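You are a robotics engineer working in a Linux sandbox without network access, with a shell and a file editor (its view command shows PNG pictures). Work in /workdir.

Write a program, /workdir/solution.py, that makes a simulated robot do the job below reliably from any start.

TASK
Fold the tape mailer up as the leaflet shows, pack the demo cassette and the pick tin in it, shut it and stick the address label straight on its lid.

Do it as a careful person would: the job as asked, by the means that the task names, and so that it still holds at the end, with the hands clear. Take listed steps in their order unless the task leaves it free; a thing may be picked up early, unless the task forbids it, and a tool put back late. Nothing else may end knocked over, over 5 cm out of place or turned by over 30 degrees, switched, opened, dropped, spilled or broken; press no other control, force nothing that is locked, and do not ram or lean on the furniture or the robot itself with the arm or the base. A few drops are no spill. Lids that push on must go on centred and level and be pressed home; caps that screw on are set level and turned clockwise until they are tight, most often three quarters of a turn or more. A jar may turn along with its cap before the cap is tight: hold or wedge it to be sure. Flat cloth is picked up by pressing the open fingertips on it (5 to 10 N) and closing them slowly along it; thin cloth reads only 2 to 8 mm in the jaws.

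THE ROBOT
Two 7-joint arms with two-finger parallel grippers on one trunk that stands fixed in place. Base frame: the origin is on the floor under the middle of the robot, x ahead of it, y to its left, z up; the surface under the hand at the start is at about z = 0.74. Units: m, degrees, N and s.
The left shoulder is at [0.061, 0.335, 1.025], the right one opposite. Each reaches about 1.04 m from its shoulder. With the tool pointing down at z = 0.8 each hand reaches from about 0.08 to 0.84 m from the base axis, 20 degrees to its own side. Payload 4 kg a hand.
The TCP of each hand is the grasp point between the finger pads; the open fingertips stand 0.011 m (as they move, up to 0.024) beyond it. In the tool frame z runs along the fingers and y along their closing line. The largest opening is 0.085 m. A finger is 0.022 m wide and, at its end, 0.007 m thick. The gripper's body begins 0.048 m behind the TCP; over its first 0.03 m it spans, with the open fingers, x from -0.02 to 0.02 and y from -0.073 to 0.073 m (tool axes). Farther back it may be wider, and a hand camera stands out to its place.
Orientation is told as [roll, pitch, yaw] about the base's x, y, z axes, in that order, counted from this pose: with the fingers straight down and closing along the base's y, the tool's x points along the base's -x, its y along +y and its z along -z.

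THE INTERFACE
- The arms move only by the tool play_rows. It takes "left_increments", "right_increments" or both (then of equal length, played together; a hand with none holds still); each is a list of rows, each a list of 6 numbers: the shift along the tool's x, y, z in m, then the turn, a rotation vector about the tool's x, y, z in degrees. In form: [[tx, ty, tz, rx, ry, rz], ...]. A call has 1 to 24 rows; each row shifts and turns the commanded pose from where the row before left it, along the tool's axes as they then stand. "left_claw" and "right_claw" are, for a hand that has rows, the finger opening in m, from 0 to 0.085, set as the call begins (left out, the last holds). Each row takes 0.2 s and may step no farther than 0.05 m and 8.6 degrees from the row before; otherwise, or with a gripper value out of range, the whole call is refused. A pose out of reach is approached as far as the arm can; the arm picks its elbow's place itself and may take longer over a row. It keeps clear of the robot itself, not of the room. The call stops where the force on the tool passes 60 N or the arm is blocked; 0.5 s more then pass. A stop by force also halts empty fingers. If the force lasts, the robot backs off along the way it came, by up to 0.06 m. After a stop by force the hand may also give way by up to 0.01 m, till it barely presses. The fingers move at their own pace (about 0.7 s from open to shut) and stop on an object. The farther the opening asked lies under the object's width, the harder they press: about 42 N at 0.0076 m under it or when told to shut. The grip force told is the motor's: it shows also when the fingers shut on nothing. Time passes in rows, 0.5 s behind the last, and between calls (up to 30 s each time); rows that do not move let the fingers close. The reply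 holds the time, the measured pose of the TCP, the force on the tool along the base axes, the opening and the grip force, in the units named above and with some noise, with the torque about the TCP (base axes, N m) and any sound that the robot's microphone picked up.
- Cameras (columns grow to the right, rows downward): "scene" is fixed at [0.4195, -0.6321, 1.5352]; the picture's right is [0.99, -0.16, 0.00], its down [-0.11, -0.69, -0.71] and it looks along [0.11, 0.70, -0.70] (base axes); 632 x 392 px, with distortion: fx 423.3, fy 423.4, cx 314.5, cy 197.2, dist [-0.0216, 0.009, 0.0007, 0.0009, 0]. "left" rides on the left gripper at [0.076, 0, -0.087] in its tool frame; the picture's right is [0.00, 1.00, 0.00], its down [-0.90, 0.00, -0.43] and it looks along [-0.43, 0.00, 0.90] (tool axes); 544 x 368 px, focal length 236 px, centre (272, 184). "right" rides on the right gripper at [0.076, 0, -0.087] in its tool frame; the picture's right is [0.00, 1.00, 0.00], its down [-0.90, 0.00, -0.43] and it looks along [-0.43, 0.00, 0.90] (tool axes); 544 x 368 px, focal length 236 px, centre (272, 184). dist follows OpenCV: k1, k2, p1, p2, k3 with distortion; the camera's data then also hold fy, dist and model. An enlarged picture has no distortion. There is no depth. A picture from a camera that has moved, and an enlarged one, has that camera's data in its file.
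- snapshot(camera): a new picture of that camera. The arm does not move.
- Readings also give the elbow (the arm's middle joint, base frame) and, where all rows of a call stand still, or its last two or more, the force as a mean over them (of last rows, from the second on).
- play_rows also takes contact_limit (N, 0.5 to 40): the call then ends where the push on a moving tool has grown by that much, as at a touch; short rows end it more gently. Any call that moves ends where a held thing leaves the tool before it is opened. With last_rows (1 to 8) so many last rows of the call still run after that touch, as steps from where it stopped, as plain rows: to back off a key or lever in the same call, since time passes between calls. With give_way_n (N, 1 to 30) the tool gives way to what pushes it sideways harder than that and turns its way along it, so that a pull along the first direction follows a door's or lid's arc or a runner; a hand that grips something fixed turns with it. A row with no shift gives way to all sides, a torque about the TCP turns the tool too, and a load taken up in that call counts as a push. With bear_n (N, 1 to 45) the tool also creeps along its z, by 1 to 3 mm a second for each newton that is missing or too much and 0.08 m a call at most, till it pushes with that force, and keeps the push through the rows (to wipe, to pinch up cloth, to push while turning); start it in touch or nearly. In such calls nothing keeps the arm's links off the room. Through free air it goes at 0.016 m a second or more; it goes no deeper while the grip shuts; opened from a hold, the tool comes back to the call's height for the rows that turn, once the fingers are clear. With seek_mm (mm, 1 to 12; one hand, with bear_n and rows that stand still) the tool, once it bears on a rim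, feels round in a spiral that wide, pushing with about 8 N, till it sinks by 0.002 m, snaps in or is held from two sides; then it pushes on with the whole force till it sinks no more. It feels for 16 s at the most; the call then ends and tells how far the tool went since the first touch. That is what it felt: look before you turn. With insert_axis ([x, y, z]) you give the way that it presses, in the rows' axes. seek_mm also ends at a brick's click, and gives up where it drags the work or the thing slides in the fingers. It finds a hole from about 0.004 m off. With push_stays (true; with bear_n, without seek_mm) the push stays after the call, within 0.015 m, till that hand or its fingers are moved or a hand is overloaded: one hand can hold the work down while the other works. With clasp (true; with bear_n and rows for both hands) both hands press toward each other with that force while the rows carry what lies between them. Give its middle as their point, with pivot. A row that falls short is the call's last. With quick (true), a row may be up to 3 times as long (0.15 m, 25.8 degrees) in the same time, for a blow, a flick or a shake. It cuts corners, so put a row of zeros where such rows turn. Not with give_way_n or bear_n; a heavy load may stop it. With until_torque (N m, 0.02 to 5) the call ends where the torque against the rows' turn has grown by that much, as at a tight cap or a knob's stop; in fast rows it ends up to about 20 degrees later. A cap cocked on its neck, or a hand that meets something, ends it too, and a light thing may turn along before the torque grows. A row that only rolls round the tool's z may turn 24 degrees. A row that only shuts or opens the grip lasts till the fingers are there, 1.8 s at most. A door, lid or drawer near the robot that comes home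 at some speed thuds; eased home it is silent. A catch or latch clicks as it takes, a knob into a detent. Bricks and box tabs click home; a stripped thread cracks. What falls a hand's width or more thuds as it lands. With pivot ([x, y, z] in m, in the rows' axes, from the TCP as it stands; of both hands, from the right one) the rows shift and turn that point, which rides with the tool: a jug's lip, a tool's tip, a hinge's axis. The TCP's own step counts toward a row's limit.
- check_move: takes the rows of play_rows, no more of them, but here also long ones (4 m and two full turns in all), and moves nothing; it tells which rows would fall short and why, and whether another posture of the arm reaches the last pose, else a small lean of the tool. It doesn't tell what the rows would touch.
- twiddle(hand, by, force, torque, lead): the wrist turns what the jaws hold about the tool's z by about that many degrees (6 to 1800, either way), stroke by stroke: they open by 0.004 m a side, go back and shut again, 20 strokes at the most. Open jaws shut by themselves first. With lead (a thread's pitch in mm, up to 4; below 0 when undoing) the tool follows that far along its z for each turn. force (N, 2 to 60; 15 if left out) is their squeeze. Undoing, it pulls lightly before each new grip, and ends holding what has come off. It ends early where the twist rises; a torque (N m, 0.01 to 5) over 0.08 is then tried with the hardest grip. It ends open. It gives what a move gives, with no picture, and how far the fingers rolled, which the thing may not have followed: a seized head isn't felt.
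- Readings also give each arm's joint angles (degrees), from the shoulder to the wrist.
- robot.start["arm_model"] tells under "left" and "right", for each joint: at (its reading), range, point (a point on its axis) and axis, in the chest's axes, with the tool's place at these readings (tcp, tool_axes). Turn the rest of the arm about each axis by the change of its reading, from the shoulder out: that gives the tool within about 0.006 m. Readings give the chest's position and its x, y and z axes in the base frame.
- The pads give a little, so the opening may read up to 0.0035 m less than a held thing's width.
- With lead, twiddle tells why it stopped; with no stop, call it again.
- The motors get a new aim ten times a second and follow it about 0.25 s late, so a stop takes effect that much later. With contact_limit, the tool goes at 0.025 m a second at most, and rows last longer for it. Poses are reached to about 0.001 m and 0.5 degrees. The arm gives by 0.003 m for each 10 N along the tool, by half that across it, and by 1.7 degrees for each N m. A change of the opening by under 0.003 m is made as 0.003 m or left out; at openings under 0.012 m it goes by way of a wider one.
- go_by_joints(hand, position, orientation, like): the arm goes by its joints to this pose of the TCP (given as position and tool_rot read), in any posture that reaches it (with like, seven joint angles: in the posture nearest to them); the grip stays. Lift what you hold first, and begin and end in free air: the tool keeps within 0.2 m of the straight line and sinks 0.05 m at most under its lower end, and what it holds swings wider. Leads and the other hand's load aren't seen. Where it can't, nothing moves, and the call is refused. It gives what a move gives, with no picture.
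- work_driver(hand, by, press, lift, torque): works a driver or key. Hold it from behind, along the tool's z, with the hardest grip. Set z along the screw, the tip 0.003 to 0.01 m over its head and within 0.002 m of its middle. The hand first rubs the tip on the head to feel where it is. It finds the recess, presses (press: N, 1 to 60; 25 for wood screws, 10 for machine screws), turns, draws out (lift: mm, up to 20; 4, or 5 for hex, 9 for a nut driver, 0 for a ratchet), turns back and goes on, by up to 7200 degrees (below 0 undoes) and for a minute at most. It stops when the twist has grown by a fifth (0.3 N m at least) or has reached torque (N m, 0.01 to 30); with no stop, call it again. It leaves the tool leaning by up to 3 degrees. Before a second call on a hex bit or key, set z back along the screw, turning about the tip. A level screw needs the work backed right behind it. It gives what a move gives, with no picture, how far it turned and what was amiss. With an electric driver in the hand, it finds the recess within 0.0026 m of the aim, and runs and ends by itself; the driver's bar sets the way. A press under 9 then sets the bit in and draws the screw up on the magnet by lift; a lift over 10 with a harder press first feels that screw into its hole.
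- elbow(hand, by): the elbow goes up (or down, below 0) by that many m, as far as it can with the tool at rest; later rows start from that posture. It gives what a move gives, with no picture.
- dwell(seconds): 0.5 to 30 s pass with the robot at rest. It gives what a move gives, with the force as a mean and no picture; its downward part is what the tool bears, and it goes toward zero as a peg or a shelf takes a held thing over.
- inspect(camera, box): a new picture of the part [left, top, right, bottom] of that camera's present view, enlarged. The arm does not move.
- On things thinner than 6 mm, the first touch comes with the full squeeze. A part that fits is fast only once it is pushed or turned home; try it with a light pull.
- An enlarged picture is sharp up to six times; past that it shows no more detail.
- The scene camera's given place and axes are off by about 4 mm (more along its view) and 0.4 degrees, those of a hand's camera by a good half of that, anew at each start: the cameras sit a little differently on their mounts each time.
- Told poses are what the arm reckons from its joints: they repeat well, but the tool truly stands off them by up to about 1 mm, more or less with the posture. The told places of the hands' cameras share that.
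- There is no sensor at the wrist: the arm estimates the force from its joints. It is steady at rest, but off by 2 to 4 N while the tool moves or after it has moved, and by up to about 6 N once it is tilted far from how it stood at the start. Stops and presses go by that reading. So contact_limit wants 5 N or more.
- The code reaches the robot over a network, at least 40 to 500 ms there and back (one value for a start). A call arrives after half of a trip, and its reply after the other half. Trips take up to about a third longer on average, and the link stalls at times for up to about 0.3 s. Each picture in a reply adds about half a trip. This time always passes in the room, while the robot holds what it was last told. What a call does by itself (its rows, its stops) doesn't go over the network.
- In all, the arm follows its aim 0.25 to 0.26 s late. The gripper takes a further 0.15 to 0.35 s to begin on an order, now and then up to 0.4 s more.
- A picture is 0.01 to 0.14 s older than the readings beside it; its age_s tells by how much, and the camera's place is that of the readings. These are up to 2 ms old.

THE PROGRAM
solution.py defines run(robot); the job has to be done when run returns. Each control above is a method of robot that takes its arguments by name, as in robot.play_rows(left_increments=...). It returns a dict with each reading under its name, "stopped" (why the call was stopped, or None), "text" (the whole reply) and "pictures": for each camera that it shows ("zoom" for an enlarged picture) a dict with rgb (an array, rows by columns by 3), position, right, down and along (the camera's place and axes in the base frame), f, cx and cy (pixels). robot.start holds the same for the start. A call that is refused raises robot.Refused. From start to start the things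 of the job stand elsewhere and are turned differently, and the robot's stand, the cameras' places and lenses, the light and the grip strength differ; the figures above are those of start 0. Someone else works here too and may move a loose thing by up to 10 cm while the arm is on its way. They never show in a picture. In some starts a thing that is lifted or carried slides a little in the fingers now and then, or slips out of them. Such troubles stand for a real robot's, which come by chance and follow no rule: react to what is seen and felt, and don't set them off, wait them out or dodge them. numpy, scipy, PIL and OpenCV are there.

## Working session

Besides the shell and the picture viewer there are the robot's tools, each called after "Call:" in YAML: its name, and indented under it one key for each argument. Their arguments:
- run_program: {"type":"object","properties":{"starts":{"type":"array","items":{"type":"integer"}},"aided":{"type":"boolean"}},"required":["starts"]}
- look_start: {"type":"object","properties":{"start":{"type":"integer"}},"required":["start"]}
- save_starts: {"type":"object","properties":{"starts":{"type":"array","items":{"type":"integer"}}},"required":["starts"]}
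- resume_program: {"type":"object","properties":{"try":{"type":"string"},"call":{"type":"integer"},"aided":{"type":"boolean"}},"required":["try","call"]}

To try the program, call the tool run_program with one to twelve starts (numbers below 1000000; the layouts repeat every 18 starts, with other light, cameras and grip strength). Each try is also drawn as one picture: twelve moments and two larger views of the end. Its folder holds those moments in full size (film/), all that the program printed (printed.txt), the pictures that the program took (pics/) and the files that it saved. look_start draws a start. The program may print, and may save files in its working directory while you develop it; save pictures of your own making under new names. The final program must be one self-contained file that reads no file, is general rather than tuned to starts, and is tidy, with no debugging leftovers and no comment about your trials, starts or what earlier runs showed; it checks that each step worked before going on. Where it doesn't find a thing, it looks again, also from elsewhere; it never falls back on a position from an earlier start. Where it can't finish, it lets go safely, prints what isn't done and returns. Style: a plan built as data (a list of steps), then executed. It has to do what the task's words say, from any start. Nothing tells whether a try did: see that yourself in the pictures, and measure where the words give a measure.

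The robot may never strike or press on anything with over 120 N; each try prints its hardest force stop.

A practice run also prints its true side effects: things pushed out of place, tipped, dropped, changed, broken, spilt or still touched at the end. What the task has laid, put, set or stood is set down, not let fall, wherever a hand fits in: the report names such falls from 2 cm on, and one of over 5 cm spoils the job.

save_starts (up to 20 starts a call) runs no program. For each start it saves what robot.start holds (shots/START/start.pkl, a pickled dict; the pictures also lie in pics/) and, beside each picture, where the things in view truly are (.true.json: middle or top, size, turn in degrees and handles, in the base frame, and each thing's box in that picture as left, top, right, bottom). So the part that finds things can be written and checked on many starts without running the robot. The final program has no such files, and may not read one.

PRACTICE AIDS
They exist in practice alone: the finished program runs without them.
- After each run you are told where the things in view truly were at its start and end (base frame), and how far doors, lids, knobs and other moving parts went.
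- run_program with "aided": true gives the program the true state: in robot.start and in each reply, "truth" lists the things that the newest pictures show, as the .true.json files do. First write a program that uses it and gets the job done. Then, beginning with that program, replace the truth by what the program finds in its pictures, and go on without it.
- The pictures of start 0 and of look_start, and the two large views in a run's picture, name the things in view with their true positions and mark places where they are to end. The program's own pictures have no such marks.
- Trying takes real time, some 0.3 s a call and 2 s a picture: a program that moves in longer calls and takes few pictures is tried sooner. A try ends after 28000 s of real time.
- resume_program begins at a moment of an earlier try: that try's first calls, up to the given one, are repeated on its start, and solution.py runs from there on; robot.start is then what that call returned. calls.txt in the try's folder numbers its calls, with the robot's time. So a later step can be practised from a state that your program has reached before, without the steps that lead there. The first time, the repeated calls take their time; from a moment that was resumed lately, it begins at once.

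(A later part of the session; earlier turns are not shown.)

```bash
cd /workdir/src && cat p3_arms.py p4_room.py
```

```text
# ----------------------------------------------------------------------------------------- arms

def swing(a, b):
    return Rotation.from_matrix(a.axes.T @ b.axes).as_rotvec()


def between(a, b, count):
    shares = np.arange(1, count + 1)[:, None] / count
    turns = Rotation.from_rotvec(shares * swing(a, b)).as_matrix()
    return [Pose(at, a.axes @ part) for at, part in zip(a.at + shares * (b.at - a.at), turns)]


def within_reach(hand, pose):
    """The pose, shifted level toward the shoulder or away from it if the arm cannot reach it."""
    arm = pose.backed(WRIST).at - SHOULDER[hand]
    outward = np.hypot(*arm[:2])
    limits = np.sqrt(np.maximum(np.square(REACH) - arm[2] ** 2, 0))
    return pose.shifted(arm * (1, 1, 0) * (np.clip(outward, *limits) / outward - 1))


class Hands:
    """Both hands, moved along poses that are given in `frame`."""

    def __init__(self, frame, aim):
        self.frame, self.aim = frame, dict(aim)
        self.gap = dict.fromkeys(SIDE, 0)
        self.pressing, self.gripping, self.clicked = {}, set(), False

    def rows(self, paths, step, degrees):
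        """The paths cut into rows; the hands reach their poses together, and a shorter path waits at its end."""
        rows = {hand: [self.aim[hand]] for hand in paths}
        for k in range(max(map(len, paths.values()))):
            legs = {hand: (rows[hand][-1], path[min(k, len(path) - 1)]) for hand, path in paths.items()}
            needed = max(max(np.linalg.norm(b.at - a.at) / step, np.degrees(np.linalg.norm(swing(a, b))) / degrees)
                         for a, b in legs.values())
            for hand, leg in legs.items():
                rows[hand] += between(*leg, max(1, int(np.ceil(needed - 1e-6))))
        return {hand: poses[1:] for hand, poses in rows.items()}

    def move(self, paths, gaps=None, step=30):
        gaps = gaps or {}
        self.gap.update(gaps)
        self.gripping -= set(gaps)
        for hand in paths:
            self.pressing.pop(hand, None)
        self.follow({hand: [self.frame.pose(pose) for pose in path] for hand, path in paths.items()}, gaps, step)

    def go(self, hand, *path, gap=None, step=30):
        self.move({hand: path}, None if gap is None else {hand: gap}, step)

    def here(self, hand):
        return self.frame.local(self.aim[hand])

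    def jaws(self, hand, gap):
        self.go(hand, self.here(hand), gap=gap)

    def pinch(self, hand, thinnest, thickest):
        self.jaws(hand, 0)
        self.gripping.add(hand)
        self.expect_width(hand, thinnest, thickest)

    def press(self, hand, pose, depth, creep=0.0, step=8):
        """Aim under a surface and stay there. A pressing tip creeps away from the shoulder, so aim short."""
        relaxed, target = self.aim[hand], self.frame.pose(pose)
        inward = unit((SHOULDER[hand] - target.at) * (1, 1, 0))
        pressed = target.shifted((inward * creep - Z) * depth)
        self.follow({hand: [pressed]}, {}, step)
        self.pressing[hand] = (relaxed, pressed)

    def hold(self, hand, pose, force):
        """Press with about this force, so that no push is left along the surface."""
        free = self.force(hand)
        self.press(hand, pose, force / 1.4, creep=0.4)
        relaxed, pressed = self.pressing[hand]
        excess = self.force(hand) - free - Z * force
        inward = unit((SHOULDER[hand] - pressed.at) * (1, 1, 0))
        pressed = pressed.shifted(np.clip(0.6 * excess - 0.24 * excess[2] * inward, -7, 7))
        self.follow({hand: [pressed]}, {}, 8)
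        self.pressing[hand] = (relaxed, pressed)

    def relax(self, hand):
        if hand in self.pressing:
            self.follow({hand: [self.pressing.pop(hand)[0]]}, {}, 12)

    def let_go(self, hand, back=60):
        """Take the load off, open if the jaws hold something, and back away along the fingers."""
        self.relax(hand)
        if hand in self.gripping or self.gap[hand]:
            self.jaws(hand, min(85, round(self.width(hand)) + 22))
        self.go(hand, self.here(hand).backed(back), self.here(hand).backed(back, 30), step=40)


class Arms(Hands):
    """The real hands."""

    def __init__(self, robot):
        self.robot, self.reading = robot, robot.start
        super().__init__(BASE, {hand: self.measured(hand) for hand in SIDE})

    def measured(self, hand):
        axes = Rotation.from_euler('xyz', self.reading[f'{hand}_tool_rot'], degrees=True).as_matrix() * (-1, 1, -1)
        return Pose(np.array(self.reading[f'{hand}_position']) * 1000, axes)

    def width(self, hand):
        return self.reading[f'{hand}_finger_gap'] * 1000

    def force(self, hand):
        return np.array(self.reading[f'{hand}_force'])

    def give(self, hand):
        """How far the hand is held off its aim."""
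        return (self.measured(hand).at - self.aim[hand].at) @ self.frame.axes

    def is_loaded(self, hand):
        return np.linalg.norm(self.give(hand)) > 2.1

    def expect_width(self, hand, thinnest, thickest):
        if not thinnest <= self.width(hand) <= thickest:
            raise Failed(f'the {hand} jaws read {self.width(hand):.1f} mm')

    def take_stock(self, hands=SIDE):
        self.aim.update({hand: self.measured(hand) for hand in hands})

    def note(self, reply):
        self.reading = reply
        self.clicked |= 'click' in reply['text']
        return reply

    def wait(self, seconds):
        self.note(self.robot.dwell(seconds=seconds))

    def follow(self, paths, gaps, step):
        rows = self.rows({hand: [within_reach(hand, pose) for pose in path] for hand, path in paths.items()}, step, 8.4)
        for first in range(0, len(next(iter(rows.values()))), 24):
            order = {f'{hand}_claw': gap / 1000 for hand, gap in gaps.items()}
            for hand, poses in rows.items():
                poses = [self.aim[hand]] + poses[first:first + 24]
                order[f'{hand}_increments'] = [[*((b.at - a.at) @ a.axes / 1000).tolist(), *np.degrees(swing(a, b)).tolist()]
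                                               for a, b in zip(poses, poses[1:])]
                self.aim[hand] = poses[-1]
            reply = self.note(self.robot.play_rows(**order))
            stopped = reply['stopped'] or ''.join(re.findall('out of reach.*', reply['text'])[:1])
            if stopped:
                played = first + self.recover(stopped)
                rest = {hand: poses[played:] for hand, poses in rows.items() if poses[played:]}
                return self.follow(rest, gaps, min(1.3 * step, 48)) if rest else None

    def recover(self, stopped):
        """Take up the hold again after a harmless stop, and tell how many rows are behind."""
        self.take_stock()
        short = re.search(r'short by ([\d.]+) m and ([\d.]+) degrees', stopped)
        if 'held thing' not in stopped and not (short and float(short[1]) < 0.02 and float(short[2]) < 8):
            raise Failed(stopped)
        for hand, (_, pressed) in self.pressing.items():
            if np.linalg.norm(self.force(hand)) > 12:
                self.aim[hand] = pressed
            self.follow({hand: [pressed]}, {}, 8)
        return int(re.search(r'row (\d+)', stopped)[1]) - (not short)


class Rehearsal(Hands):
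    """Hands that only note where some motions take them, in the mailer's frame."""

    def __init__(self, motions, folds, aim):
        super().__init__(BASE, aim)
        self.moments, self.poses = [], []
        for motion in filter(callable, motions):
            motion(self, folds)
        self.card = underside(mailer_rims(BASE, folds)[0], 12)
        self.swept = underside(np.vstack([hand_cloud(gap) @ pose.axes.T + pose.at for pose, gap in self.poses]))

    def width(self, hand):
        return self.gap[hand]

    def give(self, hand):
        return np.zeros(3)

    force = give

    def is_loaded(self, hand):
        return True

    def expect_width(self, hand, thinnest, thickest):
        self.gap[hand] = round((thinnest + thickest) / 2)

    def wait(self, seconds):
        pass

    def press(self, hand, pose, *_, **__):
        super().press(hand, pose, 0)

    hold = press

    def follow(self, paths, gaps, step):
        rows = self.rows(paths, 35, 20)
        for poses in zip(*rows.values()):
            for hand, pose in zip(rows, poses):
                self.aim[hand] = pose
                self.poses.append((pose, self.gap[hand]))
            self.moments.append({hand: (self.aim[hand], self.gap[hand]) for hand in SIDE})

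    def wrists(self, hand):
        """The wrist's places and the camera's directions."""
        poses = [moment[hand][0] for moment in self.moments]
        return np.array([pose.backed(WRIST).at for pose in poses]), np.array([pose.axes[:, 0] for pose in poses])

    def abreast(self, mailer):
        """How far the left wrist stays to the left of the right one."""
        return ((self.wrists('left')[0] - self.wrists('right')[0]) @ mailer.axes[1]).min()

    def apart(self):
        """The least distance between the hands, as far as it is small."""
        least = 60
        for (left, left_gap), (right, right_gap) in (moment.values() for moment in self.moments):
            cloud = (hand_cloud(right_gap) @ right.axes.T + right.at - left.at) @ left.axes
            least = min(least, hand_tree(left_gap).query(cloud, distance_upper_bound=least)[0].min())
        return least


# ----------------------------------------------------------------------------------------- room

def dread(margin, scale):
    """A cost that is 1 at no margin and fades as the margin grows."""
    return np.exp(np.minimum(-margin / scale, 0)) + np.maximum(-margin / scale, 0)


def underside(cloud, cell=10):
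    """The lowest points of a cloud, which are all that can meet things that stand on the table."""
    cloud = cloud[cloud[:, 2] < Room.ZS[-1]]
    return thinned(cloud[np.argsort(cloud[:, 2])], (cell, cell, np.inf))


class Room:
    """Where the table ends, and how far it is from anywhere to what stands on it."""

    CELL = 6
    XS, YS, ZS = np.arange(0, 1200, CELL), np.arange(-810, 810, CELL), np.arange(0, 330, CELL)

    def __init__(self, views, mailer, boxes):
        """boxes: (frame of the top, size) of the tall things that were made out."""
        self.table = mailer.origin[2]
        table, seen = mean_from_above(views, looks_like_table, self.XS, self.YS, self.table)
        wooden = mean_from_above(views, looks_like_card, self.XS, self.YS, self.table)[0] > 0
        blank = self.covered([mailer.points(np.pad(panel.outline, ((0, 0), (0, 1)))) for panel in PANELS.values()])
        known = (seen > 0.9) & ~ndimage.binary_dilation(blank, iterations=2)
        ahead = np.abs(self.YS) < 300
        share = (table * known)[:, ahead].sum(axis=1) / np.maximum(known[:, ahead].sum(axis=1), 1)
        rise = np.convolve(share, [1] * 6 + [-1] * 6, 'same')
        self.edge = self.XS[np.argmax(np.where((self.XS > 180) & (self.XS < mailer.origin[0]), rise, -9))] - self.CELL / 2
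        taken = ndimage.binary_opening(known & (table < 0.3) & (self.XS > self.edge + 12)[:, None], iterations=1)
        tall = ndimage.binary_fill_holes(np.pad(taken & ~wooden, ((0, 1), (0, 0)), constant_values=True))[:-1]
        heights = np.maximum(2 * self.CELL * ndimage.distance_transform_edt(tall), 24 * taken)
        for top, size in boxes:
            outline = top.points(np.pad(rectangle(*size), ((0, 0), (0, 1))))
            heights = np.maximum(heights, self.covered([outline]) * (top.origin[2] - self.table + 3))
        self.distance = (ndimage.distance_transform_edt(heights[:, :, None] <= self.ZS) - 0.5).astype(np.float32) * self.CELL

    def covered(self, outlines):
        mask = np.zeros((len(self.XS), len(self.YS)), np.uint8)
        for outline in outlines:
            cells = (outline[:, 1::-1] - (self.YS[0], self.XS[0])) / self.CELL
            cv2.fillConvexPoly(mask, np.round(cells * 8).astype(np.int32), 1, shift=3)
        return mask

    def clearance(self, cloud, yaw, xs, ys):
        """How near a cloud comes to anything, with its frame turned by yaw and set at each of xs by ys."""
        x, y, z = (cloud @ Frame(0, 0, 0, yaw).axes.T).T
        i, j, k = (np.clip(np.round((values - grid[0]) / self.CELL), 0, len(grid) - 1).astype(int) for values, grid in
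                   ((np.add.outer(xs, x), self.XS), (np.add.outer(ys, y), self.YS), (z, self.ZS)))
        return self.distance[i[:, None], j[None], k].min(axis=2)

    def reach(self, hand, wrists, cameras, yaw, xs, ys):
        axes = Frame(0, 0, 0, yaw).axes
        origins = np.stack(np.meshgrid(xs, ys, [self.table], indexing='ij'), axis=-1)
        return reach_margin(hand, wrists @ axes.T + origins, cameras @ axes.T).min(axis=2)

    def costs(self, rehearsal, yaws, xs, ys):
        """How awkward a rehearsed motion is with the mailer at each of yaws by xs by ys."""
        hands = rehearsal.swept
        footing = np.vstack([hands[hands[:, 2] < 5], block((-85, 85), (-50, 50), [0])])
        wrists = {hand: rehearsal.wrists(hand) for hand in SIDE}
        costs = []
        for yaw in yaws:
            around = self.clearance(rehearsal.card, yaw, xs, ys)
            cost = dread(self.clearance(hands, yaw, xs, ys) - 6, 8) + dread(around - 4, 6) + 0.3 * dread(around, 50)
            cost += dread((footing @ level(-yaw)).min() + np.array(xs)[:, None] - self.edge - 6, 7)
            costs.append(cost + sum(dread(self.reach(hand, *wrists[hand], yaw, xs, ys), 14) for hand in SIDE))
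        return np.array(costs)

    def route(self, start, goal, card, grip):
        """Frames along which the mailer can slide from start to goal, held at the point grip."""
        ends = np.array([[start.yaw, *start.origin[:2]], [start.yaw + wrap(goal.yaw - start.yaw), *goal.origin[:2]]])
        path = np.linspace(*ends, 25)
        if min(self.clearance(card, yaw, [x], [y]).item() for yaw, x, y in path) < 14:
            path = self.way_round(ends, card, grip)
        travel = np.cumsum(np.linalg.norm(np.diff(path, axis=0, prepend=path[:1]) * (3, 1, 1), axis=1))
        marks = np.linspace(0, travel[-1], int(travel[-1] / 18) + 2)
        return [Frame(x, y, self.table, yaw) for yaw, x, y in zip(*(np.interp(marks, travel, part) for part in path.T))]

    def way_round(self, ends, card, grip):
        grids = ends[0, 0] + np.arange(-270, 271, 6), np.arange(330, 790, 10), np.arange(-280, 340, 10)
        yaws, xs, ys = grids
        costs = []
        for yaw in yaws[:60]:
            nearest = (card @ Frame(0, 0, 0, yaw).axes[0]).min() + xs[:, None]
            reach = np.max([self.reach(hand, [grip + Z * 333], level(-yaw), yaw, xs, ys) for hand in SIDE], axis=0)
            costs.append(1 + 40 * dread(self.clearance(card, yaw, xs, ys) - 4, 6) + np.maximum(self.edge - nearest, 0) / 60
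                         + 20 * (dread(xs[:, None] - self.edge - 30, 12) + dread(nearest - 170, 12) + dread(reach, 10)))
        costs = np.array(costs)[np.arange(len(yaws)) % 60]
        nodes = np.arange(costs.size).reshape(costs.shape)
        links = []
        for step in list(itertools.product((-1, 0, 1), repeat=3))[14:]:
            a, b = (tuple(slice(max(0, -s * d), n - max(0, s * d)) for d, n in zip(step, costs.shape)) for s in (1, -1))
            links.append([((costs[a] + costs[b]) * np.linalg.norm(np.multiply(step, (15, 10, 10)))), nodes[a], nodes[b]])
        weights, a, b = (np.concatenate([part.ravel() for part in parts]) for parts in zip(*links))

        def node(place):
            return nodes[tuple(np.abs(grid - value).argmin() for grid, value in zip(grids, place))]

        lengths, before = sparse.csgraph.dijkstra(sparse.csr_matrix((weights, (a, b)), (costs.size,) * 2), directed=False,
                                                  indices=node(ends[0]), return_predecessors=True)
        goal = min((ends[1] + (turns, 0, 0) for turns in (-360, 0, 360) if yaws[0] <= ends[1, 0] + turns <= yaws[-1]),
                   key=lambda place: lengths[node(place)])
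        chain = [node(goal)]
        while before[chain[-1]] >= 0:
            chain.append(before[chain[-1]])
        path = np.column_stack([grid[index] for grid, index in zip(grids, np.unravel_index(chain[::-1], costs.shape))])
        return np.vstack([ends[0], ndimage.gaussian_filter1d(path, 1.2, axis=0, mode='nearest')[1:-1], goal])
```

```bash
cd /workdir && dev/S 084 | cut -c1-260 | head -230
```

```text
== 084_start38
0@0 find-tin 0.57  [-0.2 -0.2 -0.9] 0.2 find-cassette 0.69  [-5. -0.5 -0.9] 0.3 find-label 0.71  [0.8 -0.1 -0.4] -0.3 | edge 303.0 table 740.1
1@15 <front=39/38>
2@37 COST1.6 <front=86/85>
3@55 >[604, 108, 106] <front=84/85> <front=84 back=34 lid=-1/1 tuck=24/22>
4@94 <front=84 back=84 lid=2/1 tuck=25/26>
5@109 >[412, 132, 90] <front=84 back=82> <front=77 back=74>
6@138 <front=84 back=84 Louter=51/51> left-tool left-tool left-tool <front=84/85 back=84/84 Louter=45/44> <front=83 back=84/84 Louter=43/40> | PRINT Gave up (it did not work in 3 attempts). Not done: roll the left side over its ears; turn the right ears | END 
== 084_start41
0@0 find-tin 0.53  [-1.4 -1.9 0.2] 0.5 find-cassette 0.70  [-6.6 -0.6 0.1] 0.2 find-label 0.64  [-0.4 1.1 0.5] 0.3 | edge 303.0 table 740.3
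1@15 COST0.6 <front=38/38>
2@37 COST0.7 <front=84/85>
3@55 >[616, 84, 106] <front=84/85> <front=84 back=34 lid=-1/1 tuck=23/22>
4@93 <front=84 back=83 lid=2/1 tuck=25/26>
5@108 >[412, 48, 82] <front=84 back=81> <front=75 back=74>
6@137 left-tool click <q0.66 front=78 back=87 Louter=89/90>
7@184 >[412, 120, 90] <front=86 back=88 tuck=21/24> <front=87 back=88>
8@214 !229 right hand out of reach, approached as far as the arm can: row 8 (row 8: the arm would meet the other arm; short by 0.013 left-tool click <front=88 back=89 Router=89/90>
9@262 find-cassette 0.82  [-6.2 -0.3 0.2] 0.1 | top#24 0.20 [0.8 -0. -0.] -0.1 <front=88 back=89> | shows 0.97
10@281 find-tin 0.79  [-0.6 -0.2 0.3] 0.2 | top#27 0.90 [2.9 0.2 0.1] 0.3 <front=88 back=89> | shows 0.91
11@298 >[508, 48, 98] <front=88 back=89> <front=88 back=90 Lwing=89/86>
12@324 <front=88 back=91 Lwing=89/86 Rwing=84/85>
13@342 <front=88 back=91 tuck=64/64 Lwing=89/86>
14@360 left-tool <front=88 back=92 lid=90/92 tuck=88 Rwing=85/89>
15@388 find-label 0.88  [-0.6 1. 1.2] 0.3 | top#39 0.68 [-4.9 0.2 -0.6] 0.1 COST2.0 <front=88 back=92 Rwing=85/89> | top#41 0.00 [0. 0. 0.] 0.0 find-label 0.09  [-37.3 -32.4 -125.9] 86.6 find-label 0.17  [-117.2 99.9 -230.5] 68.4 | PRINT stick the label on: th
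== 084_start44
0@0 find-tin 0.20  [7.8 1.6 -0.2] -1.8 find-cassette 0.60  [4.7 -2.2 -0.5] -0.8 find-label 0.72  [-1.7 0.7 -0.4] 0.2 | edge 447.0 table 739.8
1@15 <front=39/38>
2@37 <front=84/84>
3@55 >[736, -60, 90] <front=83> <front=83> COST0.7 <front=83 back=34 lid=0/1 tuck=19/21>
4@102 >[544, 36, 106] <front=83 back=33> <front=83 back=84 lid=1/2 tuck=24/25>
5@125 <front=74 back=75>
6@146 left-tool left-tool click <front=76 back=87 Louter=88/90>
7@195 <front=87 back=88>
8@217 >[508, -24, 90] <front=87 back=89> COST1.3 left-tool click <front=88 back=89 Router=88/90>
9@272 >[532, 120, 90] <front=88 back=90> find-cassette 0.84  [5.4 -1.6 -0.2] -0.6 | top#26 0.01 [-0.5 -0.8 0.] 1.6 find-cassette 0.85  [5.5 -1.7 -0.3] -0.5 | top#28 0.01 [1.3 0.6 -0.] 0.1 find-cassette 0.84  [5.6 -1.7 -0.3] -0.6 | top#30 0.02 [-0.6 -0.2 -0.] 0
== 084_start49
0@0 find-tin 0.42  [-4.1 -3.5 1.1] 0.5 find-cassette 0.57  [-5.7 -1.5 1.] 0.6 find-label 0.79  [-1.1 -0. 1.1] -0.2 | edge 399.0 table 741.2
1@15 COST1.3 <front=37/38>
2@37 COST1.0 <front=84/83>
3@55 >[688, 36, 98] <front=82> COST0.7 <front=82 back=35 lid=-2/1 tuck=24/22>
4@94 <front=82 back=82 lid=1/1 tuck=25/25>
5@109 >[484, -36, 82] <front=82 back=79> COST0.8 <front=75 back=73>
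6@138 >[484, 24, 98] <front=82 back=72> COST1.4 left-tool left-tool click <front=87 back=87 Louter=89/90>
7@204 >[496, 96, 74] <front=87 back=88> COST0.6 <front=87 back=89>
8@234 left-tool click <front=89 back=89 Router=90/90>
9@278 >[496, 24, 90] <front=88 back=90> find-cassette 0.80  [-5.7 -0.9 1.1] -0.0 | top#26 0.22 [0.2 0.3 0.] -0.1 <front=87 back=90> | shows 0.98
10@304 find-tin 0.42  [-1. -0.1 1.2] -0.1 | top#29 0.92 [3.3 -0.5 0.] 0.4 <front=87 back=90> | shows 0.89
11@321 <front=88 back=90 Lwing=88/86>
12@339 <front=89 back=90 Rwing=89/84>
13@357 >[496, -36, 98] <front=88 back=90 Rwing=89/84> <front=89 back=90 tuck=61/62 Lwing=89/86 Rwing=89/84>
14@383 left-tool <front=89 back=91 lid=90 tuck=88>
15@411 find-label 0.88  [-1. 0.4 0.7] -0.2 | top#41 0.78 [-4.5 1.7 -0.2] 0.0 <front=88 back=92> | top#43 0.00 [0. 0. 0.] 0.0 find-label 0.09  [-7.8 -46.7 -137.3] 38.9 find-label 0.42  [-225.3 -261. -243.8] 87.8 left-tool left-tool left-tool left-tool | top#46 
```

```bash
cd /workdir/src && cat dbg.py; cat ../dev/S ../dev/L; cat p1_base.py
```

```text
# ---- practice-only logging
import pickle, time, traceback, sys
np.set_printoptions(precision=1,suppress=True,linewidth=200)
_log=open('log.txt','w'); _T0=time.time(); _S={'calls':0,'truth':{},'fresh':{},'pics':[],'n':0}
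_print=print
def log(*a): _log.write(' '.join(str(x) for x in a)+'\n'); _log.flush()
def print(*a): _print(*a); log('PRINT',*a)
def _short(h): return h.replace('left ','L').replace('right ','R').replace(' wall','').replace('wall ','').replace(' ear','E')
def _true_folds():
    out={}
    for n,t in _S['fresh'].items():
        if 'now' in t:
            n=n[12:]; n=n.replace('right ','@').replace('left ','right ').replace('@','left ').replace('lid wing','wing')
            out[{'front wall':'front','back wall':'back','tuck flap':'tuck'}.get(n,n)]=t['now']
    return out
class _Robot:
    def __init__(s,r): s.r=r; s.Refused=r.Refused; s.start=r.start
    def __getattr__(s,name):
        f=getattr(s.r,name)
        def call(**k):
            rep=f(**k); _S['calls']+=1
            if rep.get('pictures'):
                for t in rep.get('truth') or []: _S['truth'][t['name']]=t; _S['fresh'][t['name']]=t
            if 'left_elbow' in rep and name=='play_rows':
                c=[]
                for h in SIDE:
                    ax=Rotation.from_euler('xyz',rep[h+'_tool_rot'],degrees=True).as_matrix()*(-1,1,-1); t=np.array(rep[h+'_position'])*1000; w=t-ax[:,2]*WRIST
                    c.append(np.vstack([np.linspace(np.array(rep[h+'_elbow'])*1000,w,30),np.linspace(w,t-ax[:,2]*140,15)]))
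                d=spatial.distance.cdist(*c)
                if d.min()<150:
                    fr=sys._getframe()
                    while fr.f_code.co_name in('call','follow','move','go','jaws','pinch','press','relax','hold','_hd'): fr=fr.f_back
                    log('   ARMS %.0f'%d.min(),*np.unravel_index(d.argmin(),d.shape),fr.f_code.co_name)
            for l in rep['text'].split('\n'):
                if l.startswith(('stopped','heard')) or 'out of reach' in l: log('   TEXT',_S['calls'],l[:170])
            return rep
        return call
_View_init=View.__init__
def _vi(s,hand,picture,mount,hidden_by): _View_init(s,hand,picture,mount,hidden_by); s.raw=(hand,picture,mount.copy(),hidden_by)
View.__init__=_vi
_fit=fit_mailer
def fit_mailer(views,values,spread,mounts=None):
    r=_fit(views,values,spread,mounts); _S['fit']=(views,values,spread,r); return r
def _report(job,tag,before,arg):
    views,start,spread,(v,d,q)=_S['fit']; fr,folds=unpack(v); m=_S['fresh'].get('tape mailer'); tf=_true_folds(); _S['n']+=1
    err='' if m is None else 'err %s %.1f'%((fr.origin[:2]-np.array(m['centre'][:2])*1000)@fr.axes[:2,:2],wrap(fr.yaw-m['yaw']))
    log('  %s#%d c%d q%.2f'%(tag,_S['n'],_S['calls'],q),'(%.0f %.0f %.0f)'%(*fr.origin[:2],wrap(fr.yaw)),err,' '.join('%s=%.0f/%s'%(_short(h),folds[h],'%.0f'%tf[h] if h in tf else '?') for h in HINGES if (arg and h in arg) or (h in tf and abs(tf[h]-folds[h])>2.5) or (tag=='look' and h in('front','back') and folds[h]>5)))
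    pickle.dump(dict(tag=tag,raw=[w.raw for w in views],tints=job.tints,before=before,hoped=arg,start=start,spread=spread,values=v,truth=dict(_S['fresh']),tf=tf),open('look%03d.pkl'%_S['n'],'wb')); _S['fresh']={}
def _wrap_look(name):
    f=getattr(Job,name)
    def g(job,*a):
        before=pack(job.mailer,job.folds); _S['fresh']={}
        try: return f(job,*a)
        finally:
            if 'fit' in _S: _report(job,name,before,a[0] if a else None)
    setattr(Job,name,g)
_wrap_look('look'); _wrap_look('glance')
_slide=Job.slide
def _sl(job,goal): log('  slide to',goal.origin,goal.yaw); return _slide(job,goal)
Job.slide=_sl
_play=Job.play
def _pl(job,motions):
    log('  play c%d cost %.2f'%(_S['calls'],job.cost(Rehearsal(motions,job.folds,{h:job.mailer.local(p) for h,p in job.arms.aim.items()})))); return _play(job,motions)
Job.play=_pl
_hold=Hands.hold
def _hd(s,h,pose,depth):
    f0=s.force(h); _hold(s,h,pose,depth)
    if isinstance(s,Arms): log('   hold',h[0],'F',(s.force(h)-f0)@s.frame.axes,'aim off',(s.aim[h].at-s.frame.pose(pose).at)@s.frame.axes)
Hands.hold=_hd
_give=Arms.give
def _gv(s,h): g=_give(s,h); log('   give',h[0],g); return g
Arms.give=_gv
_ew=Arms.expect_width
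def _ew2(s,h,a,b): log('   width',h,'%.1f'%s.width(h)); return _ew(s,h,a,b)
Arms.expect_width=_ew2
_find=find_thing
def find_thing(views,thing,table,near,span):
    top,c=_find(views,thing,table,near,span); t=_S['truth'].get({'cassette':'demo cassette'}.get(thing.name,thing.name)); _S['n']+=1
    log('  find#%d'%_S['n'],thing.name,'%.2f'%c,top.origin,'%.0f'%top.yaw,'' if t is None else 'err %s %.1f'%((top.origin-np.r_[t['centre'][:2],t['foot_top_z'][1]]*1000)@top.axes,wrap(2*(top.yaw-t['yaw']))/2))
    if len(views)<5: pickle.dump(dict(raw=[w.raw for w in views],thing=thing.name,table=table,near=near,span=span,truth=t,tints=_S['job'].tints),open('find%03d.pkl'%_S['n'],'wb'))
    return top,c
_ft=fit_top
def fit_top(views,looks,size,frame,slack=3.0):
    top,c=_ft(views,looks,size,frame,slack)
    if sys._getframe(1).f_code.co_name!='find_thing':
        _S['n']+=1; log('  top#%d'%_S['n'],'%.2f'%c,(top.origin-frame.origin)@frame.axes,'%.1f'%(top.yaw-frame.yaw))
        pickle.dump(dict(raw=[w.raw for w in views],size=size,frame=(*frame.origin,frame.yaw),tints=_S['job'].tints),open('top%03d.pkl'%_S['n'],'wb'))
    return top,c
_shows=shows
def shows(*a): r=_shows(*a); log('  shows %.2f'%r); return r
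_carry=carry_out
def carry_out(job,step):
    k=_PLAN.index(step); _S['job']=job
    if k==0 and RESUME is None: _S['fit']=None; del _S['fit']
    if k>UPTO: raise Failed('practice stop')
    if RESUME is not None and not _S.get('resumed'):
        _S['resumed']=1; st=pickle.load(open('/workdir/runs/%s/state%02d.pkl'%RESUME,'rb')); _S['calls']=st['calls']; _S['n']=st['n']
        for h in SIDE: job.mounts[h][:]=st['mounts'][h]
        job.tints=st['tints']; job.believe(st['values']); job.things={t:Frame(*v) for t,v in zip((TIN,CASSETTE,LABEL),st['things'])}
        job.room=Room.__new__(Room); job.room.__dict__.update(pickle.load(open(_S.setdefault('room',st['room'] if st['room'][0]=='/' else '/workdir/runs/%s/room.pkl'%RESUME[0]),'rb')))
        job.arms.aim={h:Pose(*p) for h,p in st['aim'].items()}; job.locked_sides={h for h in SIDE if job.folds[h+' outer wall']>75}
    if job.room is not None:
        import os
        if 'room' not in _S: _S['room']='room.pkl'; pickle.dump({**job.room.__dict__,'distance':job.room.distance.astype(np.float16)},open('room.pkl','wb'))
        pickle.dump(dict(calls=_S['calls'],n=_S['n'],mounts=job.mounts,tints=job.tints,values=pack(job.mailer,job.folds),things=[(*job.things[t].origin,job.things[t].yaw) for t in(TIN,CASSETTE,LABEL)],room=_S['room'],aim={h:tuple(p) for h,p in job.arms.aim.items()}),open('state%02d.pkl'%k,'wb'))
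    log('STEP',k,step.name,'call',_S['calls'],'t=%.0f/%.0f'%(job.arms.reading['time_s'],time.time()-_T0))
    _carry(job,step)
    if k==0: _report(job,'survey',None,None); log('  edge',job.room.edge,'table %.1f'%job.room.table)
_run=run; _PLAN=list(PLAN)
def run(robot):
    global PLAN
    r=_Robot(robot)
    if RESUME is not None:
        PLAN=_PLAN[RESUME[1]:]
        if 'left_position' not in r.start: r.start=robot.dwell(seconds=.5)
    try: _run(r)
    except Exception: log(traceback.format_exc()); raise
    log('END call',_S['calls'],'real %.0f'%(time.time()-_T0))
#!/bin/bash
# short logs: S [runno] [start]
n=$(ls -td /workdir/runs/*|head -1|xargs basename|cut -d_ -f1)
for d in $(ls -dv /workdir/runs/${1:-$n}_start${2:-*}); do echo "== $(basename $d)"; python3 - $d/log.txt <<'P'
import sys,re
out=''
for l in open(sys.argv[1]):
    l=re.sub(' +',' ',l.strip()).replace('[ ','[').replace(' ]',']')
    if l.startswith('STEP'): w=l.split(); out+='\n%s@%s'%(w[1],w[-2]); continue
    if l.startswith('give'): out+=' g'+l[7:] if '-v' in sys.argv else ''; continue
    if l.startswith(('glance','width','hold','survey','ARMS')): continue
    if l.startswith('play'): c=float(l.split()[-1]); out+=' COST%.1f'%c if c>.6 else ''; continue
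    if l.startswith('look'):
        q=float(re.search(r' q([\d.]+)',l)[1]); f=[x for x in re.findall(r'\S+=\S+',l) if not re.search('top|inner',x) and not(re.search(r'E=-?[012]/',x))]
        f=[x for x in f if not re.match(r'[LR]\w+E=\d+/(8[4-9]|9.)',x)]
        out+=' <'+('q%.2f '%q if q<.7 else '')+' '.join(x.replace('/?','') for x in f)+'>'; continue
    if l.startswith('slide'): out+=' >'+str([round(float(x)) for x in re.findall(r'-?[\d.]+',l)][:2]+[round(float(l.split()[-1]))]); continue
    if l.startswith('TEXT'): out+=' '+('click' if 'heard: click' in l else 'left-tool' if 'held thing' in l else '!'+l[5:130]); continue
    if l.startswith('find'): out+=' '+re.sub(r'#\d+ (pick |address )?','-',re.sub(r'\[[^]]*\] -?\d+ err','',l)); continue
    out+=' | '+l[:110]
print(out.strip())
P
done
#!/bin/bash
# logs of the newest run_program call
n=$(ls -td /workdir/runs/*|head -1|xargs basename|cut -d_ -f1)
for d in $(ls -dv /workdir/runs/${1:-$n}_*); do echo "== $(basename $d)"; cut -c1-230 $d/log.txt; done
"""Fold the tape mailer, pack it, shut it and stick the label on.

Lengths are in mm and angles in degrees. The mailer's frame lies on the table under the middle of
its base, with y toward the lid. Every motion is written in that frame (or in the frame of the thing
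that is picked up), rehearsed to find a spot on the table where it is in reach and clear of
everything, played, and then checked with the hands' cameras. The plan is the list PLAN at the end.
"""
import contextlib
import itertools
import re
from collections import namedtuple
from functools import lru_cache, partial

import cv2
import numpy as np
from scipy import ndimage, optimize, sparse, spatial
from scipy.spatial.transform import Rotation

X, Y, Z = np.eye(3)
SIDE = {'left': 1, 'right': -1}
OTHER = {'left': 'right', 'right': 'left'}
SHOULDER = {hand: np.array([61.0, 335.0 * s, 1025.0]) for hand, s in SIDE.items()}
WRIST = 309.0                    # from the TCP back to the middle of the wrist
REACH = (265.0, 730.0)           # from the shoulder to the middle of the wrist
TWIST = 150.0                    # of the camera, from the line shoulder to hand
TABLE_HEIGHT = 740.0             # nominal; measured at the start


class Failed(Exception):
    """A step did not do what it should."""


# ------------------------------------------------------------------------------------- geometry

def cos(angle):
    return np.cos(np.radians(angle))


def sin(angle):
    return np.sin(np.radians(angle))


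def wrap(angle):
    return (angle + 180) % 360 - 180


def unit(vector):
    return np.asarray(vector, float) / np.linalg.norm(vector)


def turn(axis, angle):
    return Rotation.from_rotvec(unit(axis) * np.radians(angle)).as_matrix()


def heading(vector):
    return np.degrees(np.arctan2(vector[..., 1], vector[..., 0]))


def level(angle):
    return np.array([cos(angle), sin(angle), 0.0])


def lean(x=0, y=0):
    """The way up an arm that leans by these angles toward x and toward y."""
    return unit([np.tan(np.radians(x)), np.tan(np.radians(y)), 1])


def tilted(toward, angle):
    return unit(toward) * sin(angle) + Z * cos(angle)


def rectangle(length, width):
    return np.array([(1, 1), (-1, 1), (-1, -1), (1, -1)]) * (length / 2, width / 2)


def along_outline(corners, spacing):
    """Points along a closed polygon, and the direction of the side that each lies on."""
    points, directions = [], []
    for a, b in zip(corners, np.roll(corners, -1, axis=0)):
        n = max(1, int(np.linalg.norm(b - a) / spacing))
        points += [a + (b - a) * (k + 0.5) / n for k in range(n)]
        directions += [unit(b - a)] * n
    return np.array(points), np.array(directions)


class Pose(namedtuple('Pose', 'at axes')):
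    """The TCP's place and the tool's axes (columns)."""

    def shifted(self, by):
        return Pose(self.at + by, self.axes)

    def backed(self, distance, rise=0):
        return self.shifted(Z * rise - self.axes[:, 2] * distance)


class Frame:
    """A level frame in the base frame."""

    def __init__(self, x, y, z, yaw):
        self.origin, self.yaw = np.array([x, y, z], float), float(yaw)
        self.axes = np.column_stack([level(yaw), level(yaw + 90), Z])

    def points(self, local):
        return np.asarray(local) @ self.axes.T + self.origin

    def pose(self, local):
        return Pose(self.points(local.at), self.axes @ local.axes)

    def local(self, pose):
        return Pose((pose.at - self.origin) @ self.axes, self.axes.T @ pose.axes)


BASE = Frame(0, 0, 0, 0)


# ----------------------------------------------------------------------------------------- hand

TIP_CORNERS = np.array([(8, 6.5, 0), (11, 6.5, -4), (11, 13, -6.5)])


def tip_length(gap):
    """How far the fingertips stand beyond the TCP at this opening."""
    return np.interp(gap, [0, 20, 40, 60, 75, 85], [24, 23.5, 21.8, 18.5, 14.5, 11])


def tip_at(point, up, camera, gap=0, finger=None):
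    """The pose that has the middle of the fingertips (or the pad on the side `finger`) at point."""
    z = -unit(up)
    x = unit(camera - z * np.dot(camera, z))
    y = np.cross(z, x)
    at = np.asarray(point, float) - z * tip_length(gap)
    if finger is not None:
        at -= y * np.sign(y @ finger) * gap / 2
    return Pose(at, np.column_stack([x, y, z]))


def tip_on(point, normal, up, camera):
    """The pose that sets the shut fingertips on a surface."""
    x, y, _ = tip_at(point, up, camera).axes.T
    return tip_at(point + normal * (11 * abs(normal @ x) + 6.5 * abs(normal @ y)), up, camera)


def tip_against(point, normal, up, camera, gap=0, finger=None):
    """The pose that puts the shut fingertips, or one finger, against card whose middle is at point."""
    axes = tip_at(point, up, camera).axes
    x, y, z = -normal @ axes
    across = abs(y) if finger is None else max(np.sign(axes[:, 1] @ finger) * y, 0)
    return tip_at(point + normal * (max(TIP_CORNERS @ [abs(x), across, z]) + CARD / 2), up, camera, gap, finger)


def block(xs, ys, zs):
    return np.array(list(itertools.product(xs, ys, zs)), float)


@lru_cache(None)
def hand_pieces(gap):
    """The hand and wrist as convex pieces, in the tool's axes."""
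    tip, pad, knuckle = tip_length(gap), gap / 2, (61 + gap / 7, -64 + gap / 8.5)
    pieces = [block((-20, 20), (-41, 41), (-103, -48)), block((62, 97), (-21, 21), (-116, -84)),
              block((-52, -30), (-20, 20), (-121, -84)), block((30, 77), (-46, 46), (-166, -140)),
              np.array([level(a) * r + Z * z for a in range(0, 360, 45) for r, z in ((38, -95), (46, -140), (46, -340))])]
    for s in (1, -1):
        pieces.append(np.vstack([block((-11, 11), (s * pad, s * (pad + 6.5)), [tip]),
                                 block((-11, 11), (s * pad, s * (pad + 13)), (tip - 7, tip - 40))]))
        pieces.append(np.vstack([block((-13, 13), (s * pad, s * (pad + 13)), [tip - 40]),
                                 block((-20, 20), (s * 10, s * knuckle[0]), (knuckle[1], knuckle[1] - 10))]))
    return pieces


def thinned(points, cell):
    """The first point in each cell."""
    return points[np.unique(np.round(points / cell) @ (1, 1e3, 1e6), return_index=True)[1]]


@lru_cache(None)
def hand_cloud(gap):
    lines = [np.linspace(a, b, int(np.linalg.norm(b - a) / 6) + 2)
             for piece in hand_pieces(gap) for a, b in itertools.combinations(piece, 2)]
    return thinned(np.vstack(hand_pieces(gap) + lines), 16)


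@lru_cache(None)
def hand_tree(gap):
    return spatial.cKDTree(hand_cloud(gap))


def reach_margin(hand, wrists, cameras):
    """How far (mm) the arm is from its limits, for wrist middles and camera directions in the base frame."""
    arm = wrists - SHOULDER[hand]
    length = np.linalg.norm(arm, axis=-1)
    twist = np.abs(wrap(heading(cameras) - heading(arm)))
    return np.minimum(np.minimum(length - REACH[0], REACH[1] - length), 3 * (TWIST - twist))


def ease(hand, pose):
    """The same for a pose in the base frame, with room to lift."""
    return reach_margin(hand, pose.backed(WRIST, 20).at, pose.axes[:, 0])


# --------------------------------------------------------------------------------------- mailer

CARD = 2.5
Panel = namedtuple('Panel', 'parent hinge outward outline')


def mirrored(half):
    return np.array(half + [(-x, y) for x, y in reversed(half)], float)


def mailer_panels():
    """The blank as it lies flat; a parent comes before the panels that hang on it."""
    panels = {
        'base': Panel(None, None, None, rectangle(167, 98)),
        'front': Panel('base', -49, -Y, mirrored([(80.5, -104.3), (80.5, -49)])),
        'back': Panel('base', 49, Y, mirrored([(80.5, 49), (80.5, 104)])),
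        'lid': Panel('back', 104, Y, mirrored([(72.2, 104), (72.2, 198.6)])),
        'tuck': Panel('lid', 198.6, Y, mirrored([(67.5, 198.6), (67.5, 228), (66, 236), (62, 242), (56, 246), (48, 247.6)]))}
    ear = np.array([(80, 52), (121, 52), (125, 56.5), (125, 86), (100, 101), (80, 102)])
    one_side = {
        'front ear': ('front', 80, ear * (1, -1)),
        'back ear': ('back', 80, ear),
        'outer wall': ('base', 83.5, [(83.5, 49), (89, 50.5), (138.6, 50.5), (138.6, -50.5), (89, -50.5), (83.5, -49)]),
        'wall top': ('outer wall', 138.6, [(138.6, 46.5), (145.2, 46.5), (145.2, -46.5), (138.6, -46.5)]),
        'inner wall': ('wall top', 145.2, [(145.2, 46.5), (198, 43.5), (198, -43.5), (145.2, -46.5)]),
        'wing': ('lid', 72.2, [(72.2, 106.5), (86, 111), (92, 115), (118, 147), (118, 176), (72.2, 192)])}
    for hand, s in SIDE.items():
        for name, (parent, hinge, outline) in one_side.items():
            parent = f'{hand} {parent}' if parent in one_side else parent
            panels[f'{hand} {name}'] = Panel(parent, s * hinge, s * X, np.array(outline) * (s, 1))
    return panels


PANELS = mailer_panels()      # 'left' and 'right' are the robot's, with the lid toward it
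HINGES = list(PANELS)[1:]
RIMS = [along_outline(panel.outline, 5) for panel in PANELS.values()]
RIM_PANEL = np.concatenate([[k] * len(points) for k, (points, _) in enumerate(RIMS)])
RIM_POINTS, RIM_WAYS = (np.pad(np.vstack(part), ((0, 0), (0, 1))) for part in zip(*RIMS))


def panel_poses(frame, folds):
    """For each panel, the axes and origin that take its flat outline to where it is at these folds."""
    poses = {'base': (frame.axes, frame.points(Z * CARD / 2))}
    for name in HINGES:
        parent, hinge, out, _ = PANELS[name]
        c, s = cos(folds[name]), sin(folds[name])
        fold = np.eye(3) + np.outer(out * (c - 1) + Z * s, out) + np.outer(Z * (c - 1) - out * s, Z)
        pivot = np.abs(out) * hinge
        axes, origin = poses[parent]
        poses[name] = (axes @ fold, origin + axes @ (pivot - fold @ pivot))
    return [np.array(part) for part in zip(*poses.values())]


def mailer_rims(frame, folds):
    """Points along the middle of every panel's edge, the edge's direction there and the panel's normal."""
    axes, origins = (part[RIM_PANEL] for part in panel_poses(frame, folds))
    return np.einsum('nij,nj->ni', axes, RIM_POINTS) + origins, np.einsum('nij,nj->ni', axes, RIM_WAYS), axes[:, :, 2]


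def mailer_pieces(frame, folds):
    """The corners of each panel, with its thickness."""
    return [np.vstack([panel.outline @ axes[:, :2].T + origin + axes[:, 2] * s * CARD / 2 for s in (1, -1)])
            for panel, axes, origin in zip(PANELS.values(), *panel_poses(frame, folds))]
```

```bash
cd /workdir && sed -n '/STEP 15/,$p' runs/084_start41/log.txt | cut -c1-220; echo; sed -n '/STEP 15/,$p' runs/084_start49/log.txt | cut -c1-220; sed -n '/STEP 15/,$p' runs/073_start9/log.txt | cut -c1-220; ls runs/084_start41/pics | tail -22; tail -52 runs/084_start41/calls.txt | cut -c1-150 | head -40
```

```text
STEP 15 stick the label on call 388 t=699/1463
  find#38 address label 0.88 [ 521.5 -271.   817.2] 121 err [-0.6  1.   1.2] 0.3
   width right 0.5
  top#39 0.68 [-4.9  0.2 -0.6] 0.1
  play c402 cost 2.00
  look#40 c417 q0.97 (507 46 99) err [-0.7  0.8] -0.3 front=88/? back=92/? LfrontE=85/89 Ltop=90/87 RfrontE=83/89 RbackE=84/90 Rwing=85/89
  top#41 0.00 [0. 0. 0.] 0.0
  find#42 address label 0.09 [ 521.2 -269.2  816.1] 87 err [ -37.3  -32.4 -125.9] 86.6
  find#43 address label 0.17 [ 346.3 -283.6  816.5] 60 err [-117.2   99.9 -230.5] 68.4
PRINT stick the label on: the address label was not found
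  look#44 c428 q0.98 (507 46 99) err [-0.7  0.8] -0.4 front=88/? back=92/? LfrontE=85/89 Ltop=90/87 RfrontE=83/89 RbackE=84/90 Rwing=85/89
  top#45 0.00 [0. 0. 0.] 0.0
  find#46 address label 0.10 [ 522.8 -273.7  816. ] 88 err [ -41.3  -33.6 -124. ] 89.6
  find#47 address label 0.17 [ 344.2 -284.3  816.5] 62 err [-117.   104.9 -229.5] 69.7
PRINT stick the label on: the address label was not found
  look#48 c439 q0.90 (507 47 99) err [0.2 0.8] -0.3 front=88/? back=92/? LfrontE=85/89 Ltop=90/87 RfrontE=83/89 RbackE=84/90 Rwing=85/89
  top#49 0.00 [0. 0. 0.] 0.0
PRINT Gave up (it did not work in 3 attempts). Not done: stick the label on
END call 439 real 1686

STEP 15 stick the label on call 411 t=634/1386
  find#40 address label 0.88 [ 559.4 -225.8  816.7] 74 err [-1.   0.4  0.7] -0.2
   width right 0.5
  top#41 0.78 [-4.5  1.7 -0.2] 0.0
  play c425 cost 0.14
  look#42 c440 q0.97 (496 -38 99) err [-1.8  0.6] -0.5 front=88/? back=92/? LfrontE=85/89 Linner=91/88 RbackE=84/89 Rtop=90/84 Rinner=91/95
  top#43 0.00 [0. 0. 0.] 0.0
  find#44 address label 0.09 [ 559.  -226.8  817.7] 40 err [  -7.8  -46.7 -137.3] 38.9
  find#45 address label 0.42 [ 795.2 -412.3  817.2] 90 err [-225.3 -261.  -243.8] 87.8
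   width right 0.0
   TEXT 452 stopped in row 4 (right hand): the held thing left the tool; the commanded pose is now the measured one
   TEXT 453 stopped in row 6 (right hand): the held thing left the tool; the commanded pose is now the measured one
   TEXT 454 stopped in row 3 (right hand): the held thing left the tool; the commanded pose is now the measured one
   TEXT 456 stopped in row 2 (right hand): the held thing left the tool; the commanded pose is now the measured one
  top#46 0.07 [ 4.6 -5.6 -0.1] 10.6
PRINT stick the label on: the label is not in the fingers
  look#47 c467 q0.91 (496 -38 99) err [-2.1  0.6] -0.5 front=88/? back=92/? LfrontE=85/89 Linner=91/88 RbackE=84/89 Rtop=90/84 Rinner=91/95
  top#48 0.00 [0. 0. 0.] 0.0
  find#49 address label 0.32 [ 770.9 -470.3  814.3] -4 err [   8.2  -65.9 -136.7] 85.3
   TEXT 472 right hand out of reach, approached as far as the arm can: row 11 (row 11: joint 6 at its end (1 is at the shoulder); short by 0.013 m and 7.0 degrees)
   TEXT 473 right hand out of reach, approached as far as the arm can: row 1 (row 1: joint 6 at its end (1 is at the shoulder); short by 0.013 m and 7.0 degrees)
   TEXT 474 right hand out of reach, approached as far as the arm can: row 1 (row 1: joint 6 at its end (1 is at the shoulder); short by 0.013 m and 7.0 degrees)
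   TEXT 475 right hand out of reach, approached as far as the arm can: row 1 (row 1: joint 6 at its end (1 is at the shoulder); short by 0.012 m and 7.0 degrees)
   TEXT 476 right hand out of reach, approached as far as the arm can: row 1 (row 1: joint 6 at its end (1 is at the shoulder); short by 0.011 m and 6.0 degrees)
   TEXT 477 right hand out of reach, approached as far as the arm can: row 1 (row 1: joint 6 at its end (1 is at the shoulder); short by 0.011 m and 6.0 degrees)
   TEXT 478 right hand out of reach, approached as far as the arm can: row 1 (row 1: joint 6 at its end (1 is at the shoulder); short by 0.01 m and 6.0 degrees)
   TEXT 479 right hand out of reach, approached as far as the arm can: row 1 (row 1: joint 6 at its end (1 is at the shoulder); short by 0.01 m and 6.0 degrees)
   TEXT 480 right hand out of reach, approached as far as the arm can: row 1 (row 1: joint 6 at its end (1 is at the shoulder); short by 0.009 m and 6.0 degrees)
   TEXT 481 right hand out of reach, approached as far as the arm can: row 1 (row 1: joint 6 at its end (1 is at the shoulder); short by 0.009 m and 6.0 degrees)
   TEXT 482 right hand out of reach, approached as far as the arm can: row 1 (row 1: joint 6 at its end (1 is at the shoulder); short by 0.009 m and 6.0 degrees)
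   TEXT 483 right hand out of reach, approached as far as the arm can: row 1 (row 1: joint 6 at its end (1 is at the shoulder); short by 0.008 m and 6.0 degrees)
   TEXT 484 right hand out of reach, approached as far as the arm can: row 1 (row 1: joint 6 at its end (1 is at the shoulder); short by 0.008 m and 6.0 degrees)
   TEXT 485 right hand out of reach, approached as far as the arm can: row 1 (row 1: joint 6 at its end (1 is at the shoulder); short by 0.008 m and 5.0 degrees)
   TEXT 486 right hand out of reach, approached as far as the arm can: row 1 (row 1: joint 6 at its end (1 is at the shoulder); short by 0.008 m and 5.0 degrees)
   TEXT 487 right hand out of reach, approached as far as the arm can: row 1 (row 1: joint 6 at its end (1 is at the shoulder); short by 0.005 m and 5.0 degrees)
   TEXT 488 right hand out of reach, approached as far as the arm can: row 1 (row 1: joint 6 at its end (1 is at the shoulder); short by 0.005 m and 5.0 degrees)
   TEXT 489 right hand out of reach, approached as far as the arm can: row 1 (row 1: joint 6 at its end (1 is at the shoulder); short by 0.005 m and 5.0 degrees)
   TEXT 490 right hand out of reach, approached as far as the arm can: row 1 (row 1: joint 6 at its end (1 is at the shoulder); short by 0.004 m and 5.0 degrees)
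   TEXT 491 right hand out of reach, approached as far as the arm can: row 1 (row 1: joint 6 at its end (1 is at the shoulder); short by 0.004 m and 5.0 degrees)
   TEXT 492 right hand out of reach, approached as far as the arm can: row 1 (row 1: joint 6 at its end (1 is at the shoulder); short by 0.004 m and 5.0 degrees)
   TEXT 493 right hand out of reach, approached as far as the arm can: row 1 (row 1: joint 6 at its end (1 is at the shoulder); short by 0.003 m and 4.0 degrees)
   TEXT 494 right hand out of reach, approached as far as the arm can: row 1 (row 1: joint 6 at its end (1 is at the shoulder); short by 0.003 m and 4.0 degrees)
   TEXT 495 right hand out of reach, approached as far as the arm can: row 1 (row 1: joint 6 at its end (1 is at the shoulder); short by 0.003 m and 4.0 degrees)
   TEXT 496 right hand out of reach, approached as far as the arm can: row 1 (row 1: joint 6 at its end (1 is at the shoulder); short by 0.002 m and 4.0 degrees)
   TEXT 497 right hand out of reach, approached as far as the arm can: row 1 (row 1: joint 6 at its end (1 is at the shoulder); short by 0.002 m and 4.0 degrees)
   TEXT 498 right hand out of reach, approached as far as the arm can: row 1 (row 1: joint 6 at its end (1 is at the shoulder); short by 0.001 m and 4.0 degrees)
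   TEXT 499 right hand out of reach, approached as far as the arm can: row 1 (row 1: joint 6 at its end (1 is at the shoulder); short by 0.003 m and 8.0 degrees)
PRINT stick the label on: out of reach, approached as far as the arm can: row 1 (row 1: joint 6 at its end (1 is at the shoulder); short by 0.003 m and 8.0 degrees)
   TEXT 501 right hand out of reach, approached as far as the arm can: row 1 (row 1: joint 6 at its end (1 is at the shoulder); short by 0.025 m and 0.0 degrees)
   TEXT 503 right hand out of reach, approached as far as the arm can: row 1 (row 1: joint 6 at its end (1 is at the shoulder); short by 0.024 m and 0.0 degrees)
   TEXT 505 right hand out of reach, approached as far as the arm can: row 1 (row 1: joint 6 at its end (1 is at the shoulder); short by 0.025 m and 0.0 degrees)
   TEXT 507 right hand out of reach, approached as far as the arm can: row 1 (row 1: joint 6 at its end (1 is at the shoulder); short by 0.024 m and 0.0 degrees)
PRINT Gave up (out of reach, approached as far as the arm can: row 1 (row 1: joint 6 at its end (1 is at the shoulder); short by 0.024 m and 0.0 degrees)). Not done: stick the label on
END call 507 real 1699
471_right.json
471_right.png
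473_right.json
473_right.png
475_right.json
475_right.png
477_left.json
477_left.png
478_right.json
478_right.png
480_right.json
480_right.png
482_right.json
482_right.png
484_right.json
484_right.png
486_right.json
486_right.png
488_left.json
488_left.png
489_right.json
489_right.png
388 700.2 s snapshot
389 702.9 s play_rows
390 703.3 s snapshot
391 705.0 s play_rows
392 705.3 s snapshot
393 710.8 s play_rows
394 712.2 s play_rows
395 713.9 s play_rows
396 717.3 s play_rows
397 718.6 s play_rows
398 722.0 s play_rows
399 723.4 s play_rows
400 723.7 s snapshot
401 725.4 s play_rows
402 725.7 s snapshot
403 728.0 s play_rows
404 729.7 s play_rows
405 731.9 s play_rows
406 733.8 s play_rows
407 735.3 s play_rows
408 737.8 s play_rows
409 739.5 s play_rows
410 741.2 s play_rows
411 742.8 s play_rows
412 748.5 s play_rows
413 754.1 s play_rows
414 756.6 s play_rows
415 760.1 s play_rows
416 760.5 s snapshot
417 761.0 s snapshot
418 763.4 s play_rows
419 763.8 s snapshot
420 765.6 s play_rows
421 766.0 s snapshot
422 767.9 s play_rows
423 768.3 s snapshot
424 770.0 s play_rows
425 770.3 s snapshot
426 772.7 s play_rows
427 773.0 s snapshot
```

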